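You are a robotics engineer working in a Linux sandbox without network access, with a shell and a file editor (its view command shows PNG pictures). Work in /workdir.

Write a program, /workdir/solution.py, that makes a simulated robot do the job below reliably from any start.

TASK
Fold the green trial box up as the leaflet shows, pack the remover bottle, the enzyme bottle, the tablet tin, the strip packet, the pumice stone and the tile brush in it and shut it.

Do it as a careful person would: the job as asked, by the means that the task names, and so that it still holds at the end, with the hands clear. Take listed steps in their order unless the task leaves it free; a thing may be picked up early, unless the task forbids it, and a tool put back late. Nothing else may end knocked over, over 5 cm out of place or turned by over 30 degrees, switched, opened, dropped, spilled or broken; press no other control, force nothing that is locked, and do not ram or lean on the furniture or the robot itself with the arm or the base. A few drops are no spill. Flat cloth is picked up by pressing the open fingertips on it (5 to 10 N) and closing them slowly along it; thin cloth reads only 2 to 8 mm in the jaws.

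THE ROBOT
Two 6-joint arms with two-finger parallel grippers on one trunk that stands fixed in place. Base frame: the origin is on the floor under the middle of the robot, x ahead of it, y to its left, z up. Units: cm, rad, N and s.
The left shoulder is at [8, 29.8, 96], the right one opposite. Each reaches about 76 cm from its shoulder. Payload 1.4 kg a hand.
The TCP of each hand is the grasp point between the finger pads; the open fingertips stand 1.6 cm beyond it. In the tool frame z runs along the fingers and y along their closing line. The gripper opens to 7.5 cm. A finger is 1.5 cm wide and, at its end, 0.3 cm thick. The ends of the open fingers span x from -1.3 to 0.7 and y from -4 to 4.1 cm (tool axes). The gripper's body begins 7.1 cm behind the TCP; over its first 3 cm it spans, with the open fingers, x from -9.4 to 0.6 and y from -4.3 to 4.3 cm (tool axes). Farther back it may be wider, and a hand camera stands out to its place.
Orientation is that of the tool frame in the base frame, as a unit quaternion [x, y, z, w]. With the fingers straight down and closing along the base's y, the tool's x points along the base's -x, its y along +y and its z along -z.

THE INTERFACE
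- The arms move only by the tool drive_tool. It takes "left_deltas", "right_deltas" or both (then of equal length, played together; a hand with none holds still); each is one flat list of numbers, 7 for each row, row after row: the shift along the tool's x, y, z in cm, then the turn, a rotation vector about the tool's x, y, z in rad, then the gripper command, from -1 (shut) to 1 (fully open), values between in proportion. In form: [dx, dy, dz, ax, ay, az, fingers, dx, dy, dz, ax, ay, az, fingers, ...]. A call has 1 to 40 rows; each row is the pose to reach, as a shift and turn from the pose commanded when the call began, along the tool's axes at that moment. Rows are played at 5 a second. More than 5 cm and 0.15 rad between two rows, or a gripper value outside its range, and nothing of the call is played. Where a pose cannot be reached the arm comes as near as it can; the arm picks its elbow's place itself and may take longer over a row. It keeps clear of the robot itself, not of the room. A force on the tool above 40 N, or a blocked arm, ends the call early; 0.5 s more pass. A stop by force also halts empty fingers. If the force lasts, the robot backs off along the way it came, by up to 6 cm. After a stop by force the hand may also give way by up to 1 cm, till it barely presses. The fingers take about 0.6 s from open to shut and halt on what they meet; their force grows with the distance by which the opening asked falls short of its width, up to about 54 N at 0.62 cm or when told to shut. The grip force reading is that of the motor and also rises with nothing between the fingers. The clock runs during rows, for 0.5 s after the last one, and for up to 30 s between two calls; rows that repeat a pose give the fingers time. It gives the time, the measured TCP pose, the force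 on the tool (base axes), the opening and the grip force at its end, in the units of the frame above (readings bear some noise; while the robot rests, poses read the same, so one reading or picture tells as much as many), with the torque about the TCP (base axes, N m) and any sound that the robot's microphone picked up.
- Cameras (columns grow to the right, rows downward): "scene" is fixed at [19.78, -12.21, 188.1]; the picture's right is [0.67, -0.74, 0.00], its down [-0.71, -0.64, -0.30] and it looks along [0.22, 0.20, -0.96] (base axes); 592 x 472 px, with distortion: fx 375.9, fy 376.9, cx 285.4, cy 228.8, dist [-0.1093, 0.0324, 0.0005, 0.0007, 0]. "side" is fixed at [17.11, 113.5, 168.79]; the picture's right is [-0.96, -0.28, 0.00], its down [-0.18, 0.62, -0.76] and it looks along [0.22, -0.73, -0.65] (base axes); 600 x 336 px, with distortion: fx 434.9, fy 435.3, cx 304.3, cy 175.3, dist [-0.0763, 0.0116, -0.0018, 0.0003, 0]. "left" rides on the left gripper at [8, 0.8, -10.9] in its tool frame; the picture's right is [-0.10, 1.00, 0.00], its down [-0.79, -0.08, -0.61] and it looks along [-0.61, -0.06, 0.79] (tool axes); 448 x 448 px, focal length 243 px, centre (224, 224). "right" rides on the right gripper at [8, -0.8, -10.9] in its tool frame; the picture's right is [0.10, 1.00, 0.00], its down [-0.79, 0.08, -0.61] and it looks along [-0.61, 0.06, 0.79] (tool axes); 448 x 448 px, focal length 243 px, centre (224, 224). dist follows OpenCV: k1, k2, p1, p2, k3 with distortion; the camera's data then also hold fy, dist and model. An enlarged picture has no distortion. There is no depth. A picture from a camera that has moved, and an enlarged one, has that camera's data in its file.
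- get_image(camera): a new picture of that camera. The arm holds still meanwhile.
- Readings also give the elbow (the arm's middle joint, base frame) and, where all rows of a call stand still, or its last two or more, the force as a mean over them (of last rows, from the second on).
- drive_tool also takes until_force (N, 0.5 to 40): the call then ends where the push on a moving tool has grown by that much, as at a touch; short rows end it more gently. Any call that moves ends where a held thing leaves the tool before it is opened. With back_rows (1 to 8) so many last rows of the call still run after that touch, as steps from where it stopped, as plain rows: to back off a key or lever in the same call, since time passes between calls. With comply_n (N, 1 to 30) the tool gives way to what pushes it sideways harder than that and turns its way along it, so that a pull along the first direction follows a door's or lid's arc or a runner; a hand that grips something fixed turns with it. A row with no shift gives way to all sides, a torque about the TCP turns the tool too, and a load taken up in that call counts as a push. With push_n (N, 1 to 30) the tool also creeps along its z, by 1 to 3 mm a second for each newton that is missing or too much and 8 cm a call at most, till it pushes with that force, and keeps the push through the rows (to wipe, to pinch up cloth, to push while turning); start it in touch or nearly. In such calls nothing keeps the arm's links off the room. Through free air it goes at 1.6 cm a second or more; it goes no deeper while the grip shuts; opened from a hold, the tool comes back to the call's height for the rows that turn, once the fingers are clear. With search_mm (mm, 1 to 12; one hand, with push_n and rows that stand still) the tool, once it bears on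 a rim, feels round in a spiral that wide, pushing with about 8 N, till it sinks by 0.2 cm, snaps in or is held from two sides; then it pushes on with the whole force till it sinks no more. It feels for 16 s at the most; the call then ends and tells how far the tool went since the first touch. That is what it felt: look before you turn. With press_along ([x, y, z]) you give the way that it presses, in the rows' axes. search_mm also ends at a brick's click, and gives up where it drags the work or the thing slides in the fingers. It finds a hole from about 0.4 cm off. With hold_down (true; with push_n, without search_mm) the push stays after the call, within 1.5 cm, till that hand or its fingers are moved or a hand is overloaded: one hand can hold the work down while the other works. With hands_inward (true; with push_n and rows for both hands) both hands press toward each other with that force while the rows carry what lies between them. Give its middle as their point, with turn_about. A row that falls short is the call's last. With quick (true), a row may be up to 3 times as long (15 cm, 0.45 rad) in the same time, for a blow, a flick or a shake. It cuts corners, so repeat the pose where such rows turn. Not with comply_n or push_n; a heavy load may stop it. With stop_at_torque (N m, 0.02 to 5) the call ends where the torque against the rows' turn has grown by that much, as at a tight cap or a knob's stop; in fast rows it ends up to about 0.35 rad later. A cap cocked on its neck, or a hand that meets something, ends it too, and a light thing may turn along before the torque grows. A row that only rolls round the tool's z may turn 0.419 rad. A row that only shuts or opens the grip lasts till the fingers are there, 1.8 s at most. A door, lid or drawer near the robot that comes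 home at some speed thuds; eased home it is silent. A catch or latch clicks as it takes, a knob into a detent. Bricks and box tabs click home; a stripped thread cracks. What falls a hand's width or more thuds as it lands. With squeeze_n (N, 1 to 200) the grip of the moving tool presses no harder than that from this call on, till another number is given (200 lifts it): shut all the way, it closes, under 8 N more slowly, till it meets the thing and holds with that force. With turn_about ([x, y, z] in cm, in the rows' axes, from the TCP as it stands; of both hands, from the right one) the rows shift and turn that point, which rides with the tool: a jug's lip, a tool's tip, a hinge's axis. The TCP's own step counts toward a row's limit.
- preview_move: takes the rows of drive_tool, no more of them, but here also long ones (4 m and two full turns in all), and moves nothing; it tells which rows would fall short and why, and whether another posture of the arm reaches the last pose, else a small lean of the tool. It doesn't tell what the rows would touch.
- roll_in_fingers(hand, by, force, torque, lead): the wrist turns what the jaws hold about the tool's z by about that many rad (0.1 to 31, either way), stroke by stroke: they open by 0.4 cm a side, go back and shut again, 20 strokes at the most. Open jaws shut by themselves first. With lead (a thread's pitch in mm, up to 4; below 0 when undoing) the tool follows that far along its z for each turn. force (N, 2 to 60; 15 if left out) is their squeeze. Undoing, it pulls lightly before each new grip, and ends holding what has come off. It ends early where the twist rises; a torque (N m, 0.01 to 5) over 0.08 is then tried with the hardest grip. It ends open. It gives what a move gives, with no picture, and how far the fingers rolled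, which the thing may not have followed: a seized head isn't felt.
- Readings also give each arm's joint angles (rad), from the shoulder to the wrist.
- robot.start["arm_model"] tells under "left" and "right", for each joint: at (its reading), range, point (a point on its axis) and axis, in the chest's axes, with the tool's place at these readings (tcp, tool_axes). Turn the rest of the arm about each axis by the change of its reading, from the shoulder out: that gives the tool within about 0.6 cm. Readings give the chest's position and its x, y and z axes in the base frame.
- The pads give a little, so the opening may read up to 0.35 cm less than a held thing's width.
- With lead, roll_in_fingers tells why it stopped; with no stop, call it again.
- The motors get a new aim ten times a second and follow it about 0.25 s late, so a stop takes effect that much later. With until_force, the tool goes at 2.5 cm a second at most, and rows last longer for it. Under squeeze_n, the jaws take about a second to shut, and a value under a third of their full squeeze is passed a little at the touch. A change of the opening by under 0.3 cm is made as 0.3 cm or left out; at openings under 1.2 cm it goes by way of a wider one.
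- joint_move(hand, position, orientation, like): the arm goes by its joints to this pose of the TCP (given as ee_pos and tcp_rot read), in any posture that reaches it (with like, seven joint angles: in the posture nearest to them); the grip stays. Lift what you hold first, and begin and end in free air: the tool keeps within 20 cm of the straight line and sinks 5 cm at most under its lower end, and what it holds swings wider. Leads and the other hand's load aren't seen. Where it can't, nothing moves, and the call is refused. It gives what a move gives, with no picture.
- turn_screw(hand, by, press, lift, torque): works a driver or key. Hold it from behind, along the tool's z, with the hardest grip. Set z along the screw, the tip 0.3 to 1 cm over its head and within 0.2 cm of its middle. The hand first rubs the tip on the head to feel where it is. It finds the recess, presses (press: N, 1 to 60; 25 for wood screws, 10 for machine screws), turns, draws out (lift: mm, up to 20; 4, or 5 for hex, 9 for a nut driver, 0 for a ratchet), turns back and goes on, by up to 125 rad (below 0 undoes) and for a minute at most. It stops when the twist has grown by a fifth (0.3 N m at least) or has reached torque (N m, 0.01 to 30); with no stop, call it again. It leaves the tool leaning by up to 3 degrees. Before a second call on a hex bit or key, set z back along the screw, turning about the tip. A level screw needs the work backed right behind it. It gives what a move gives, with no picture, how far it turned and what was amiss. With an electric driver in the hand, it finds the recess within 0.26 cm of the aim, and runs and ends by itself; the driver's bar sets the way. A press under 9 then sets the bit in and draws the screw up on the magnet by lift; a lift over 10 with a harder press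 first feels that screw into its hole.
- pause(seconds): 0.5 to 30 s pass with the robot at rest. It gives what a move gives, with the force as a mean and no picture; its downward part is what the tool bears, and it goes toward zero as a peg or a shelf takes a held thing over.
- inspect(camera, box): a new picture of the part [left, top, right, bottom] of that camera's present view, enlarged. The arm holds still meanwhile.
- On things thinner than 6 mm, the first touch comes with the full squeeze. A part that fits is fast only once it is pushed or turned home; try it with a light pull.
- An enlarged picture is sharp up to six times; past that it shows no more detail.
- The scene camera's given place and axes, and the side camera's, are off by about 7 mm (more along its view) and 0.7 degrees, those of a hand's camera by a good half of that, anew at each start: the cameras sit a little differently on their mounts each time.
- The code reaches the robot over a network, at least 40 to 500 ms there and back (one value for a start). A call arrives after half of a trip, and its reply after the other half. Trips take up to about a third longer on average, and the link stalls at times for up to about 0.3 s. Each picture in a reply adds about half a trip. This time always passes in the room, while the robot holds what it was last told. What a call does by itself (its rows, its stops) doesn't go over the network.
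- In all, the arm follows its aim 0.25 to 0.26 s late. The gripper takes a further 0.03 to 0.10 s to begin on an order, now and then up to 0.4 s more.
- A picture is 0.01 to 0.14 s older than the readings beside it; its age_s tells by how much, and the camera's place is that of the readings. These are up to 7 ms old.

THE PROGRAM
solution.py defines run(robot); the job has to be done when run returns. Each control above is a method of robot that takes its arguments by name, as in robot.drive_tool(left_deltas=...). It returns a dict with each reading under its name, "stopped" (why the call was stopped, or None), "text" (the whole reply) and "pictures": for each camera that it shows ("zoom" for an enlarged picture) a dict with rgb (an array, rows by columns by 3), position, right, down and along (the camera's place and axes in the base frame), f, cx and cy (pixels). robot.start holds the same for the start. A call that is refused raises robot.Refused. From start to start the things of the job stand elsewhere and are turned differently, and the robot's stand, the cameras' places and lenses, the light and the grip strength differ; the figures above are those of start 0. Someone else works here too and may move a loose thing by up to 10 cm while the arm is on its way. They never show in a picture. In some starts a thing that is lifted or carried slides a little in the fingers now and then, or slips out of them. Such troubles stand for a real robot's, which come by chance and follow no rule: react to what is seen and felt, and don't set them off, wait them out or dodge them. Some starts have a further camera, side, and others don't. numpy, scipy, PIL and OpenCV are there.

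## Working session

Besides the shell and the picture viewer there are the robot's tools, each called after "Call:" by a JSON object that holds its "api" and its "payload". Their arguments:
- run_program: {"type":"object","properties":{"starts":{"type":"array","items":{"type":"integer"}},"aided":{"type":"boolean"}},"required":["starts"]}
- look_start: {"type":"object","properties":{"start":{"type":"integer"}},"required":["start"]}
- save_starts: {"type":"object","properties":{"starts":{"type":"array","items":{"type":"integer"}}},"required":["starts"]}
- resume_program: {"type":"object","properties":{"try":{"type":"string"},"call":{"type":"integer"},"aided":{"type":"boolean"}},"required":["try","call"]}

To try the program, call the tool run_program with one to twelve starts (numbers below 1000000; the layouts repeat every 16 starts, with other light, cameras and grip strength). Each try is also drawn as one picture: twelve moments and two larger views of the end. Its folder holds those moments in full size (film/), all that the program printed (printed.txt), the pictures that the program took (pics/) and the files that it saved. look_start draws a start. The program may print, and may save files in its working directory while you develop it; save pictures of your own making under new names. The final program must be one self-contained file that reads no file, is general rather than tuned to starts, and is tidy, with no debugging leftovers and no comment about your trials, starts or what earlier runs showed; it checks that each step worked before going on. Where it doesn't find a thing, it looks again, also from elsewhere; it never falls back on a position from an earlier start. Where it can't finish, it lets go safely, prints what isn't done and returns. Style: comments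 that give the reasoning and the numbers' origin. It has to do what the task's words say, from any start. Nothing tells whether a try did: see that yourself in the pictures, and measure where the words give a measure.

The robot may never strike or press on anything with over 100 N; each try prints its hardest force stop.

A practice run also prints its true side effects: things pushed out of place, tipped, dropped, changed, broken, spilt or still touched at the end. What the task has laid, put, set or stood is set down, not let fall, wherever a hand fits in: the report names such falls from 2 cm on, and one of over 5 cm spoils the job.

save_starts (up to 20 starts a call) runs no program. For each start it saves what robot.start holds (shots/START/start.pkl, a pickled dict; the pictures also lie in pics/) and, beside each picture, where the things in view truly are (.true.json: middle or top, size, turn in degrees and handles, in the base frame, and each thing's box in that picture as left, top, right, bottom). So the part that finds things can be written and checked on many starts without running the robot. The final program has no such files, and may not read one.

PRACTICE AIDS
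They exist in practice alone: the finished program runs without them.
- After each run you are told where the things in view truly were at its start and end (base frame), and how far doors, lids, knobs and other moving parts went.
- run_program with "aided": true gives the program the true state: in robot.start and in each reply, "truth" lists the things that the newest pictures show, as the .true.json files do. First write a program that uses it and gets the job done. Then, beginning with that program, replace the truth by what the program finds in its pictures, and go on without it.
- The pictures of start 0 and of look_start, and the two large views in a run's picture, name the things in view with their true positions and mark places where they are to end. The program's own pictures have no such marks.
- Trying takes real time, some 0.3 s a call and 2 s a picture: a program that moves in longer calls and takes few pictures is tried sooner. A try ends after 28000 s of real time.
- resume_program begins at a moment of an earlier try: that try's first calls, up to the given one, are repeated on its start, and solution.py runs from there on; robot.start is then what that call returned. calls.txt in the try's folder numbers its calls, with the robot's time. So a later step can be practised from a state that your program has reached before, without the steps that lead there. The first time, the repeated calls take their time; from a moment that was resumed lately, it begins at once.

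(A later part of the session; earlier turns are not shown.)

```bash
cd /workdir && cat calib.py fold.py
```

```text
from rig import *


PLAN = np.dstack([*np.meshgrid(np.arange(-30, 120, 0.5), np.arange(-80, 80, 0.5), indexing="ij"), np.full((300, 320), TABLE)])


def match(plan, parts, yaws):
    """Best place (score, x, y, yaw) of a pattern, given as (weight, polygon in cm), in a plan of the table."""
    found = []
    for yaw in np.radians(yaws):
        pattern = np.zeros((161, 161), np.float32)
        for weight, polygon in parts:
            cells = (np.array(polygon)[:, :2] @ turn(UP, yaw)[:2, :2].T)[:, ::-1] * 2 + 80
            cv2.fillPoly(pattern, [np.round(cells).astype(np.int32)], weight)
        score = cv2.matchTemplate(plan.astype(np.float32), pattern, cv2.TM_CCORR) / np.abs(pattern).sum()
        i, j = np.unravel_index(score.argmax(), score.shape)
        found.append((score[i, j], *PLAN[i + 80, j + 80, :2], yaw))
    return max(found)


def oblong(u0, u1, v0, v1):
    return [(u0, v0), (u1, v0), (u1, v1), (u0, v1)]


def find_blank(view):
    green = np.nan_to_num(sample(view.green, view.project(PLAN)))
    parts = [(-1, oblong(-17.5, 17.5, -22.5, 38.5))] + [(1, panel[3]) for panel in PANELS.values()]
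    score, *place = match(1.0 * (green > 0.08) - (green < -0.03), parts, range(-180, 180, 3))
    return score, Box(*place)


def find_room(view, box):
    """The leaflet, as a cloud of points, and the table's near edge."""
    colours = sample(cv2.GaussianBlur(view.rgb.astype(np.float32), (0, 0), 0.8), view.project(PLAN))
    r, g, b = np.moveaxis(np.nan_to_num(colours) + 1, -1, 0)
    beside = (np.abs(PLAN[..., 0] - box.p[0] - 6) < 9) & (np.abs(PLAN[..., 1]) < 55) & (g < r) & (b < 0.9 * r)
    red, green, blue = (np.median(c[beside]) for c in (r, g, b))
    pale, light = (b / r) / (blue / red), g / green
    wood = (np.abs(pale - 1) < 0.09) & (np.abs(g / r / (green / red) - 1) < 0.06) & (light > 0.6)
    paper = (pale > 1.12) & (light > 0.75) & (g < 1.15 * r * green / red + 0.05 * r)
    parts = [(-1, oblong(-3, 4, -27, 27)), (0, oblong(0, 4, -23, 23)), (1, oblong(0.5, 4, -20, 20))]
    score, *place = match((1.0 * paper - wood) * (PLAN[..., 0] > 42) * (PLAN[..., 0] < 85), parts, range(-30, 31, 2))
    across, along = (a.ravel() for a in np.meshgrid(np.arange(-22, 23.0), np.arange(0, 32.0)))
    foot = Frame(*place)
    leaflet = np.column_stack([along * np.sin(rad(32)), across, along * np.cos(rad(32))]) @ foot.R.T + foot.p
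    share = wood[:, np.abs(PLAN[0, :, 1]) < 55].mean(1)
    x = PLAN[:, 0, 0]
    steps = [share[i + 1:i + 7].mean() - share[i - 6:i].mean() if 8 < x[i] < 36 else -1 for i in range(len(x))]
    return score, leaflet, x[np.argmax(steps)]


def fit_box(box, views, free=(), spans=(12, 8, 5, 3, 3), pose=True):
    """Refine the box's place and the free fold angles on its outline in these views."""
    def unpack(x):
        return np.array([x[0], x[1], TABLE]), turn(UP, x[2]), {**box.angles, **dict(zip(free, np.degrees(x[3:])))}

    x = x0 = np.r_[box.p[:2], box.yaw, np.radians([box.angles.get(n, 0.0) for n in free])]
    prior = np.r_[np.array([0.3, 0.3, 30]) * (1 if pose else 1e6), [3000.0 if n == 'lid' else 3.0 for n in free]]
    for span in spans:
        p, R, angles = unpack(x)
        poses, found = panel_poses(angles), []
        for view in views:
            flat, panel, px, n = outline(view, view.R.T @ R, view.R.T @ (p - view.p), poses)
            if len(px):
                off = find_edges(view, px, n, span)
                ok = np.isfinite(off)
                found.append((view, flat[ok], panel[ok], px[ok] + off[ok, None] * n[ok], n[ok]))
        if sum(len(f[1]) for f in found) < 8:
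            return None

        def miss(x):
            p, R, angles = unpack(x)
            poses = panel_poses(angles)
            return np.concatenate([((view.project(rim_points(poses, flat, panel) @ R.T + p) - goal) * n).sum(1)
                                   for view, flat, panel, goal, n in found])

        for _ in range(2):
            r = miss(x)
            J = np.stack([(miss(x + 1e-4 * e) - r) / 1e-4 for e in np.eye(len(x))], 1)
            w = 1 / (1 + (r / max(span / 4, 1)) ** 2)
            H = J.T @ (J * w[:, None]) + np.diag(prior)
            x = x - np.linalg.solve(H, J.T @ (w * r) + prior * (x - x0))
    box.angles = unpack(x)[2]
    box.place(*x[:3])
    return dict(n=len(r), good=int((np.abs(r) < 1.5).sum()), sd=np.sqrt(np.diag(np.linalg.inv(H))))


ERROR_PRIOR = np.r_[[0.04] * 6, 0.008, 0.02, 0.008, 1.5, 0.6, 0.6, [0.4] * 3, [0.006] * 3]


def calibrate(hand):
    def miss(x):
        hand.set_error(x)
        out = [x / ERROR_PRIOR]
        for view, q, X, goal, n in hand.shots:
            p, R = hand.camera(q)
            out.append(((view.lens((X - p) @ R) - goal) * n).sum(1) * 3 / np.sqrt(len(X)))
        return np.concatenate(out)
    fit = least_squares(miss, hand.error, x_scale=ERROR_PRIOR, max_nfev=10)
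    hand.set_error(fit.x)
    return np.sqrt((fit.fun[18:] ** 2).sum() / 9 / len(hand.shots))


def add_shot(hand, view, box):
    fit = pnp(view, *box.seen_from(view), box.angles, spans=(30, 30, 20, 12, 8, 5, 3, 3) if len(hand.shots) < 4 else (15, 12, 8, 5, 3, 3))
    if fit is None or fit["n"] < 35 or fit["inl"] < 0.85:
        log("shot refused", fit and (fit["n"], fit["inl"]))
        return False
    view.rgb = view.green = view.light = None
    hand.shots.append((view, view.q, fit["X"][::2] @ box.R.T + box.p, fit["goal"][::2], fit["nrm"][::2]))
    return True


def survey(rig, hand, count=12):
    box, rng, options = rig.box, np.random.default_rng(1), []
    site = Site([*rig.obstacles.values(), box.cloud()], other=hand.other.body_now())
    for _ in range(1500):
        p = box.at(rng.uniform(-14, 14), rng.uniform(-15, 15) + 6 * hand.side, rng.uniform(9, 18))
        a = rng.uniform(0, 2 * np.pi)
        R = frame([rng.uniform(-.4, .7), rng.uniform(-.7, .7), -1], [np.cos(a), np.sin(a), 0])
        eye, sight = p + R @ [8, 0, -10.9], R @ unit([-.3, 0, .95])
        if sight[2] < -0.5 and np.linalg.norm(eye + sight * (TABLE - eye[2]) / sight[2] - box.at(0, 5, 0)) < 16:
            pose = To(hand, p, R, np.zeros(3), 7.5, np.zeros(3), 1)
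            if site.rate(0, pose, [pose]).margin > 3:
                options.append(pose.joints())
        if len(options) == 50:
            break
    chosen = [min(options, key=lambda q: np.abs(q - [0.6, 0.4, 1.8, 0.8, 1.57, 0]).sum())]
    while len(chosen) < count:
        chosen.append(max(options, key=lambda q: min(np.linalg.norm((q - c) * [2, 2, 2, 1.5, 2, 0.7]) for c in chosen)))
    rms = None
    while chosen:
        rig.travel(hand, chosen.pop(int(np.argmin([np.abs(c - hand.goal).max() for c in chosen]))), 7.5)
        if add_shot(hand, rig.look(hand.name), box):
            rms = calibrate(hand)
    log("CAL", hand.name, len(hand.shots), round(rms, 2), hand.error)
    rig.park(hand)


def place_camera(view, zoomed, box):
    fit = pnp(zoomed, *box.seen_from(zoomed))
    if fit and fit["n"] > 60:
        R = box.R @ fit["R"].T
        log("camera", fit["n"], round(fit["rms"], 2), box.p - R @ fit["t"] - view.p)
        view.R, view.p = R, box.p - R @ fit["t"]


def get_bearings(rig):
    rig.swing({hand: [np.r_[hand.goal[0], PARK[1:]], PARK] for hand in rig.hands.values()}, 7.5)
    view = rig.look("scene")
    score, box = find_blank(view)
    fit_box(box, [view])
    fit_box(box, [rig.zoom("scene", box.cloud(), 10)], spans=(20, 12, 8, 5, 3))
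    rig.box = box
    for camera, whole in rig.fixed.items():
        place_camera(whole, rig.zoom(camera, box.cloud(), 10), box)
    view.p, view.R = rig.fixed["scene"].p, rig.fixed["scene"].R
    found, rig.obstacles["leaflet"], rig.edge = find_room(view, box)
    log("blank", round(score, 2), box.p, np.degrees(box.yaw).round(1), "leaflet", round(found, 2), rig.obstacles["leaflet"][22], "edge", rig.edge)
from calib import *

SIDES = {1: "far", -1: "near"}


def leaning(azimuth, tilt, spin):
    """Tool orientation with the hand leaning tilt degrees toward azimuth; spin 0 puts the camera on that side too."""
    return turn(UP, rad(azimuth)) @ turn(V, rad(tilt)) @ turn(UP, rad(spin)) @ frame(-UP, -V)


def ramp(out, lean, slant, flip):
    """Tool orientation with one pad facing the box as a ramp; slant leans the hand along the edge, camera first."""
    tilt = turn(np.cross(UP, out), rad(lean))
    return frame(tilt @ turn(out, -flip * rad(slant)) @ -UP, tilt @ out * flip)


class Arc:
    """A fingertip's way round a crease: angles (degrees) count from out toward over; radii is a table of (angle, radius)."""

    def __init__(self, hinge, out, over, *radii):
        self.hinge, self.out, self.over, self.radii = hinge, out, over, np.array(radii).T

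    def ray(self, angle):
        return np.cos(rad(angle)) * self.out + np.sin(rad(angle)) * self.over

    def at(self, angle, beyond=0.0):
        return self.hinge + (np.interp(angle, *self.radii) + beyond) * self.ray(angle)

    def angle(self, place):
        d = place - self.hinge
        return 90 + np.degrees(np.arctan2(-d @ self.out, d @ self.over))


def sweep(rig, finger, arc, goal, force, most, step=14):
    """Push a panel round its crease. Each aim lies just ahead of where the finger has really got to, and the push grows while it lags."""
    angle, more, stuck = arc.angle(finger.where()), 0.0, 0
    while angle < goal - 3 and stuck < 2:
        aim = min(angle + step, goal)
        rig.move(finger.to(arc.at(aim), force(angle) + more * arc.ray(angle + 90)), rest=1)
        last, angle = angle, arc.angle(finger.where())
        log("    sweep %.0f more %.1f" % (angle, more), finger.where() - arc.at(angle), finger.hand.felt, (finger.hand.sent - finger.hand.q)[3:5])
        stuck += more >= most and angle < last + 2
        more = np.clip(more + 2.5 * (0.7 - (angle - last) / (aim - last)), -2, most)
    return angle


def raised(box, *stages):
    """Points of the panels that stand off the table, now and at these further stages of folding."""
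    points = np.vstack([Box(*box.p[:2], box.yaw, {**box.angles, **stage}).cloud() for stage in ({}, *stages)])
    return points[points[:, 2] > TABLE + 0.7]


def holders(rig, hand, box, spots, force, walls):
    """Ranked ways for this hand to press the box down at one of the spots."""
    def options():
        for azimuth, tilt, spin in product(range(0, 360, 45), (10, 22, 34, 46), (-100, -50, 0, 50, 100)):
            finger = Finger(hand, box, leaning(azimuth, tilt, spin))
            for u, v in spots:
                press = finger.to((u, v, 0.3), force)
                q = press.joints()
                give = 1 if q is None else np.abs(hand.push(q, press.force)[3:]).max()
                if give < 0.18:
                    yield (tilt / 40) ** 2 + abs(spin) / 300 + 5 * give, (finger, np.array([u, v, 0.0]), force), [press]
    return Site([*rig.obstacles.values(), walls]).rank(options())


def hold(rig, finger, spot, force):
    rig.go(finger.to(spot + 5 * UP))
    rig.move(finger.to(spot + UP), finger.to(spot + 0.2 * UP, rows=3), finger.to(spot + 0.2 * UP, force, 4))
    rig.holder, finger.spot = finger, spot
    log("  hold", finger.hand.name, spot, finger.where() - spot, finger.hand.felt)


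def let_go(rig):
    if rig.holder:
        finger, rig.holder = rig.holder, None
        place = finger.where()
        rig.move(finger.to(place, rows=3), finger.to(place + 5 * UP))


def with_holder(rig, hand, workers, spots, force, walls):
    """The best of these ways for one hand to work while the other holds the box down, which it then does."""
    if rig.holder and rig.holder.hand is hand.other and cdist([rig.holder.spot[:2]], spots).min() < 3:
        choice = pair(workers, [Choice(rig.holder, 0, 9, hand.other.body_now())])
        if choice.margin > 0:
            return choice.result[0]
    let_go(rig)
    choice = pair(workers, holders(rig, hand.other, rig.box, spots, force, walls))
    log("PLAN", hand.name, len(workers), round(choice.score, 1), round(choice.margin, 1))
    if choice.result is None:
        raise Trouble("the hands find no room")
    hold(rig, *choice.result[1])
    return choice.result[0]


def touch_down(rig, finger, place):
    rig.go(finger.to(place + 4 * UP))
    rig.move(finger.to(place + UP), finger.to(place - 0.2 * UP, rows=4), finger.to(place - 0.2 * UP, -3 * UP, 2))
    finger.level += finger.where()[2]


def pry(rig, finger, edge, out, push, rise):
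    touch_down(rig, finger, edge + 0.8 * out)
    log("  down", finger.where() - edge, "level", round(finger.level, 2))
    low = edge + 0.4 * rise * UP
    rig.move(finger.to(edge, -0.3 * push * out - 2 * UP, 3), finger.to(edge, -push * out - 2 * UP, 3), finger.to(edge, -push * out, 3),
             finger.to(edge + rise * UP, -push * out, 12), finger.to(low, -0.6 * push * out, 4), finger.to(low, rows=3), finger.to(low + 1.2 * out))


def side_arc(hinge, out):
    return Arc(hinge, out, UP, (0, 4.95), (22, 4.75), (55, 4.6), (80, 4.1), (140, 4.2))


def side_workers(rig, hand, box, s):
    out = s * U

    def options():
        for v, slant, flip, lean in product((7, 3.5, 0, -3.5, -7), (0, 15, 30, 42), (1, -1), (18, 12)):
            finger, hinge = Finger(hand, box, ramp(out, lean, slant, flip), 7.5), 10.15 * out + v * V
            q, arc = finger.to(hinge + 5.15 * out).joints(), side_arc(hinge, out)
            if q is not None:
                yield hand.hardness(q) / 3 + (18 - lean) / 6, (finger, hinge), \
                    [finger.to(hinge + 6.2 * out), finger.to(hinge + 5.15 * out, -12 * out), *(finger.to(arc.at(a), 4.5 * arc.ray(a + 90)) for a in (60, 100, 140))]
    return Site(rig.obstacles.values(), [raised(box)]).rank(options())


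def plan_side(rig, box, s):
    name, best = SIDES[s], NO_CHOICE
    walls = raised(box, {name: 60}, {name: 100}, {name: 135})
    for hand in rig.hands.values():
        workers = side_workers(rig, hand, box, s)
        if workers:
            spots = [(-s * u, -hand.side * v) for u in (2, 6) for v in (6, 2, -2)]
            best = max(best, pair(workers, holders(rig, hand.other, box, spots, 7 * s * U - 20 * UP, walls),
                                  lambda worker, holder: abs(worker[1][1] - holder[1][1]) / 6), key=lambda c: c.score)
            log('PLAN', hand.name, len(workers), round(best.score, 1), round(best.margin, 1), best.result and [(r[1], r[0].R[:, 2]) for r in best.result])
    return best


def raise_side(rig, finger, hinge, out):
    arc = side_arc(hinge, out)
    rig.move(finger.to(arc.at(0, 1), -2 * UP, 5), finger.to(arc.at(0), -2 * UP, 4), finger.to(arc.at(0), -8 * out - 2 * UP, 3),
             *(finger.to(arc.at(a), -push * out + 2 * UP, 3) for a, push in ((8, 8), (18, 8), (30, 6))))
    sweep(rig, finger, arc, 150, lambda a: 4 * arc.ray(a + 90) - np.interp(a, (30, 60), (3, 0)) * arc.ray(a), 5)
    rig.pause(8)
    rig.move(*(finger.to(arc.at(a), rows=2) for a in range(130, 60, -15)), finger.to(hinge + 3 * out + 8 * UP))


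def overbend(rig, finger, arc, push, seconds):
    """The ears' corners stop a side at 135 degrees; pressed on beyond that, it springs back to upright."""
    rig.move(finger.to(arc.at(148), push * arc.ray(238), 5), rest=2)
    rig.pause(seconds)
    log("  overbent", push, arc.angle(finger.where()), LOOK[0]("side"))
    rig.move(*(finger.to(arc.at(a), rows=2) for a in range(130, 69, -15)), finger.to(arc.at(70, 2) + 2 * UP))


def bend_side_again(rig, s, pushes):
    box, out, hand = rig.box, s * U, rig.right

    def options():
        for v, slant, flip, lean in product((-7, -3.5, 0), (0, 15, 30), (1, -1), (15, 5, -5)):
            finger, arc = Finger(hand, box, ramp(out, lean, slant, flip), 7.5), side_arc(10.15 * out + v * V, out)
            yield slant / 30 + (15 - lean) / 20, (finger, arc), [finger.to(arc.at(70, 2) + 2 * UP), finger.to(arc.at(100)), finger.to(arc.at(148), 14 * arc.ray(238))]
    finger, arc = with_holder(rig, hand, Site(rig.obstacles.values(), [raised(box)]).rank(options()), [(-s * 3, 5), (0, 5)], 4 * out - 18 * UP, raised(box, {SIDES[s]: 145}))
    rig.go(finger.to(arc.at(70, 2) + 2 * UP))
    for push in pushes:
        rig.move(finger.to(arc.at(62)), *(finger.to(arc.at(a), (a - 70) / 15 * arc.ray(a + 90), 2) for a in range(80, 141, 15)), rest=0)
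        overbend(rig, finger, arc, push, 4)
        log("  rest", LOOK[0]("side"))
        if LOOK[1](SIDES[s]) > 87.5:
            break


def fold_side(rig, s):
    (finger, hinge), holder = plan_side(rig, rig.box, s).result
    out = s * U
    hold(rig, *holder)
    pry(rig, finger, hinge + 5.15 * out, out, 12, 2.8)
    raise_side(rig, finger, hinge, out)
    rig.box.angles[SIDES[s]] = 80
    let_go(rig)


def plan_carry(rig, s, target):
    box = rig.box

    def options():
        for hand, v, slant, flip in product(rig.hands.values(), (-4, 0, 4), (0, 20), (1, -1)):
            R, grip = ramp(s * U, 0, slant, flip), np.array([10.15 * s, v, 3.4])
            here, there = Finger(hand, box, R, 4.0, (0, 0, 0)), Finger(hand, target, R, 4.0, (0, 0, 0))
            yield abs(v) / 10 + slant / 50, (here, there, grip), [here.to(grip + 0.5 * s * U), here.to(grip + 5 * UP), there.to(grip), there.to(grip + 5 * UP)]
    return Site(rig.obstacles.values()).choose(options())


def carry_box(rig, s, target):
    choice = plan_carry(rig, s, target)
    here, there, grip = choice.result
    log("carry", here.hand.name, grip, round(choice.margin, 1))
    lean = 0.6 * s * U
    rig.go(here.to(grip + lean + 5 * UP))
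    rig.move(here.to(grip + lean), here.to(grip, width=0, rows=5))
    log("  gripped", here.hand.width)
    rig.move(there.to(grip + 0.2 * UP, width=0), there.to(grip, width=0), speed=5)
    rig.box.place(*target.p[:2], target.yaw)
    rig.move(there.to(grip + lean, rows=4), there.to(grip + lean + 5 * UP))


def pad_side(R, out):
    """Which finger (the sign of the tool's y) lies toward out."""
    return np.sign(R[:, 1] @ out)


def overhang(R, side, direction, height):
    """How far a finger stands out from its pad's end in a level direction, up to this height above it."""
    edges = np.array([(x, side * y, -1) for x in (-1, 0) for y in (0, 0.27)]) @ R.T
    corners = np.array([(x, side * y, 0) for x in (-0.75, 0.75) for y in (0, 0.3)]) @ R.T
    return (corners @ direction).max() + height * max(0, (edges @ direction / np.maximum(edges[:, 2], 0.1)).max())


def fold_ear(rig, s, e):
    box, side, out = rig.box, SIDES[s], s * U
    name, hand = side + (" back ear" if e > 0 else " front ear"), rig.left if e > 0 else rig.right
    hinge = np.array([s * (10.15 + 1.8 / np.tan(rad(box.angles[side]))), 8.8 * e, 1.8])
    arc, start = Arc(hinge, e * V, -out, (0, 4.2), (60, 4.2), (100, 3.8)), box.angles.get(name, 0) - 25

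    def place(finger, angle):
        ahead = arc.ray(angle + 90)
        return arc.at(angle) - overhang(finger.R, pad_side(finger.R, out), ahead, 3.2) * ahead

    def options():
        for lean, slant, flip, twist in product((0, 8), (0, 15, 30), (1, -1), (-20, 0, 20)):
            R = turn(UP, rad(twist)) @ ramp(out, lean, slant, flip)
            finger = Finger(hand, box, R, 7.5, (-0.1, 3.75 * pad_side(R, out), TIP))
            cost = sum(overhang(R, pad_side(R, out), arc.ray(a + 90), 3.2) for a in (0, 0, 0, 25, 50, 100, 155))
            yield cost / 2, finger, [finger.to(place(finger, a)) for a in (start, 45, 100, 155)]
    walls = raised(box, {name: 90})
    finger = with_holder(rig, hand, Site(rig.obstacles.values(), [walls]).rank(options()), [(0, -14 * e), (-4, -14 * e)], -12 * UP, walls)
    log("ear", name, finger.R[:, 0], finger.R[:, 2])
    rig.go(finger.to(place(finger, start) + 5 * UP))
    rig.move(finger.to(place(finger, start)), *(finger.to(place(finger, a), arc.ray(a + 90)) for a in np.linspace(start + 20, 155, 10)), rest=12)
    log("  at", finger.where() - place(finger, 155), hand.felt)
    rig.move(*(finger.to(place(finger, a)) for a in (135, 115, 95, 75)), finger.to(place(finger, 70) + 5.5 * UP))
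    box.angles[name] = 90


def nudge_side(rig, s):
    """Folding its ears leaves a side leaning out, where the crease's friction keeps it: push it upright till the ears meet the floor."""
    box, out, hand = rig.box, s * U, rig.holder.hand.other

    def options():
        for v, lean, slant, flip in product((-6, -3, 0, 3, 6), (5, -8, -20), (0, 15, 30), (1, -1)):
            R = ramp(out, lean, slant, flip)
            finger, place = Finger(hand, box, R, 5.0, (0, 2.5 * pad_side(R, out), TIP)), (10.3 + 0.03 * max(-lean, 0)) * out + v * V + 3.4 * UP
            yield slant / 30 + abs(lean - 5) / 20, (finger, place), [finger.to(place + 2.8 * out + 4 * UP), finger.to(place + 2.8 * out), finger.to(place, -3 * out)]
    finger, place = with_holder(rig, hand, Site(rig.obstacles.values(), [raised(box)]).rank(options()), [(0, 4 * hand.other.side)], -16 * UP, raised(box))
    rig.go(finger.to(place + 2.8 * out + 4 * UP))
    rig.move(finger.to(place + 2.8 * out), finger.to(place, -3 * out, 5), rest=4)
    log("  nudged", finger.where() - place, LOOK[0]("roll"))
    rig.move(finger.to(place + 2.5 * out, rows=4), finger.to(place + 2.5 * out + 4 * UP))


def get_under(rig, e, length, rise, push, depth, course, stages, spots):
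    """Pry the blank's front (e = -1) or back end off the table, and slide a pad under it as a ramp."""
    box, out, hand = rig.box, e * V, rig.left if e > 0 else rig.right

    def options():
        for u, slant, flip, lean in product((0, -2.5, 2.5), (0, 15, 30), (1, -1), (45, 38)):
            steep, flat = (Finger(hand, box, ramp(out, a, slant, flip), 7.5) for a in (18, lean))
            edge = (9.15 + length) * out + u * U
            q = steep.to(edge).joints()
            if q is not None:
                yield hand.hardness(q) / 3 + (45 - lean) / 7 + slant / 30, (steep, flat, edge), \
                    [steep.to(edge + 1.3 * out), steep.to(edge, -push * out), flat.to(edge + out), flat.to(edge - depth * out), *course(flat, u)]
    steep, flat, edge = with_holder(rig, hand, Site(rig.obstacles.values(), [raised(box)]).rank(options()), spots, 4 * out - 18 * UP, raised(box, *stages))
    log("end", edge, flat.R[:, 0], flat.R[:, 2])
    pry(rig, steep, edge, out, push, rise)
    log("  pried", LOOK[0]("pried"))
    flat.level = steep.level
    rig.move(flat.to(edge + 1.2 * out + UP), flat.to(edge + out, -3 * UP, 4))
    flat.level += flat.where()[2]
    rig.move(flat.to(edge + 0.1 * UP, rows=3), flat.to(edge - depth * out + 0.3 * UP, -0.45 * push * out + 0.2 * push * UP, 8))
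    log("  under", flat.where() - edge, hand.felt, LOOK[0]("under"))
    return flat, edge[0]


def raise_front(rig):
    def arc(u):
        return Arc(np.array([u, -9.15, 0]), -V, UP, (0, 7.4))
    finger, u = get_under(rig, -1, 11.14, 5.2, 8, 3.7, lambda finger, u: [finger.to(arc(u).at(a)) for a in (45, 95)],
                          [{"front": 45}, {"front": 90}], [(u, 4) for u in (-3, 0, 3)])
    way = arc(u)
    rig.move(*(finger.to(way.at(a), 3 * way.ray(a + 90)) for a in range(15, 88, 12)), rest=14)
    log("  up", finger.where() - way.at(87), LOOK[0]("up"))
    rig.move(*(finger.to(way.at(a)) for a in (75, 60, 45)), finger.to(way.at(35, 5)))
    rig.box.angles["front"] = 52


LOOK = [lambda name: None, lambda name: 90]


def roll_over(rig):
    box, hand = rig.box, rig.right
    arc = Arc(-9.15 * V, -V, UP, (0, 9.7))
    course = [(*arc.at(a)[1:], 3, 20, (a - 50) / 20 * arc.ray(a + 90)) for a in (box.angles["front"] - 18, 65, 90)]
    course += [(-7.6, 9.3, 5, 15, (0, 2.5, -2)), (-6.2, 8.2, 6, 8, (0, 1, -4)), (-5.5, 6.8, 5.6, 4, (0, 0, -5)), (-5.3, 5.4, 5, 0, (0, -1, -6)),
               (-5.4, 4.0, 4.3, 0, (0, -1, -6)), (-5.6, 2.5, 3.9, 0, (0, 0, -6)), (-5.7, 1.1, 3.8, -3, (0, 0, -4)), (-7.0, 1.2, 2.9, -10, (0, 0, -2)),
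               (-8.4, 1.2, 1.25, -15, (0, 0, 0))]

    def options():
        for u, slant, flip in product((0, -2), (0, 12, 24), (1, -1)):
            finger = Finger(hand, box, ramp(-V, 0, slant, flip))

            def to(v, z, width, lean, force=(0, 0, 0), rows=3, u=u, finger=finger, slant=slant, flip=flip):
                return finger.to((u, v, z), force, rows, ramp(-V, lean, slant, flip), width, (-0.1, pad_side(finger.R, V) * width / 2, TIP))
            yield abs(u) / 4 + slant / 24, to, [to(*c) for c in course[1::2]]
    walls = raised(box, {"front": 90}, {"front": 90, "top": 90})
    to = with_holder(rig, hand, Site(rig.obstacles.values()).rank(options()), [(u, v) for u in (-3, 0, 3) for v in (4, 7.5)], -16 * UP, walls)
    rig.go(to(*arc.at(box.angles["front"] - 18, 3)[1:], 3, 20))
    finger = Finger(hand, box, np.eye(3), 0.0, (0, 0, TIP))
    def rep(n): log("  roll", n, finger.where(), hand.width, rig.reply["right_gripper_force"], hand.felt, LOOK[0]("roll"))
    rig.clicks = 0
    rig.move(*(to(*c) for c in course), rest=4); rep("shut")
    rig.move(to(-8.4, 1.0, 1.25, -15, -16 * UP), to(-8.4, 1.0, 1.6, -15, -12 * UP), rest=3); rep("drag")
    rig.move(to(-8.3, 1.0, 1.95, -15, -5 * UP), to(-8.0, 1.2, 2.8, -12), rest=3); rep("eased")
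    rig.move(to(-7.4, 1.4, 2.8, 0), to(-7.4, 7.2, 2.8, 0), to(-8.8, 6.8, 0, 0), to(-8.8, 5.6, 0, 0, -16 * UP, 5), rest=2); rep("pressed")
    rig.move(to(-8.8, 5.6, 0, 0), to(-8.8, 8, 0, 0)); rep("off")
    box.angles.update(front=90, top=81, inner=98)
```

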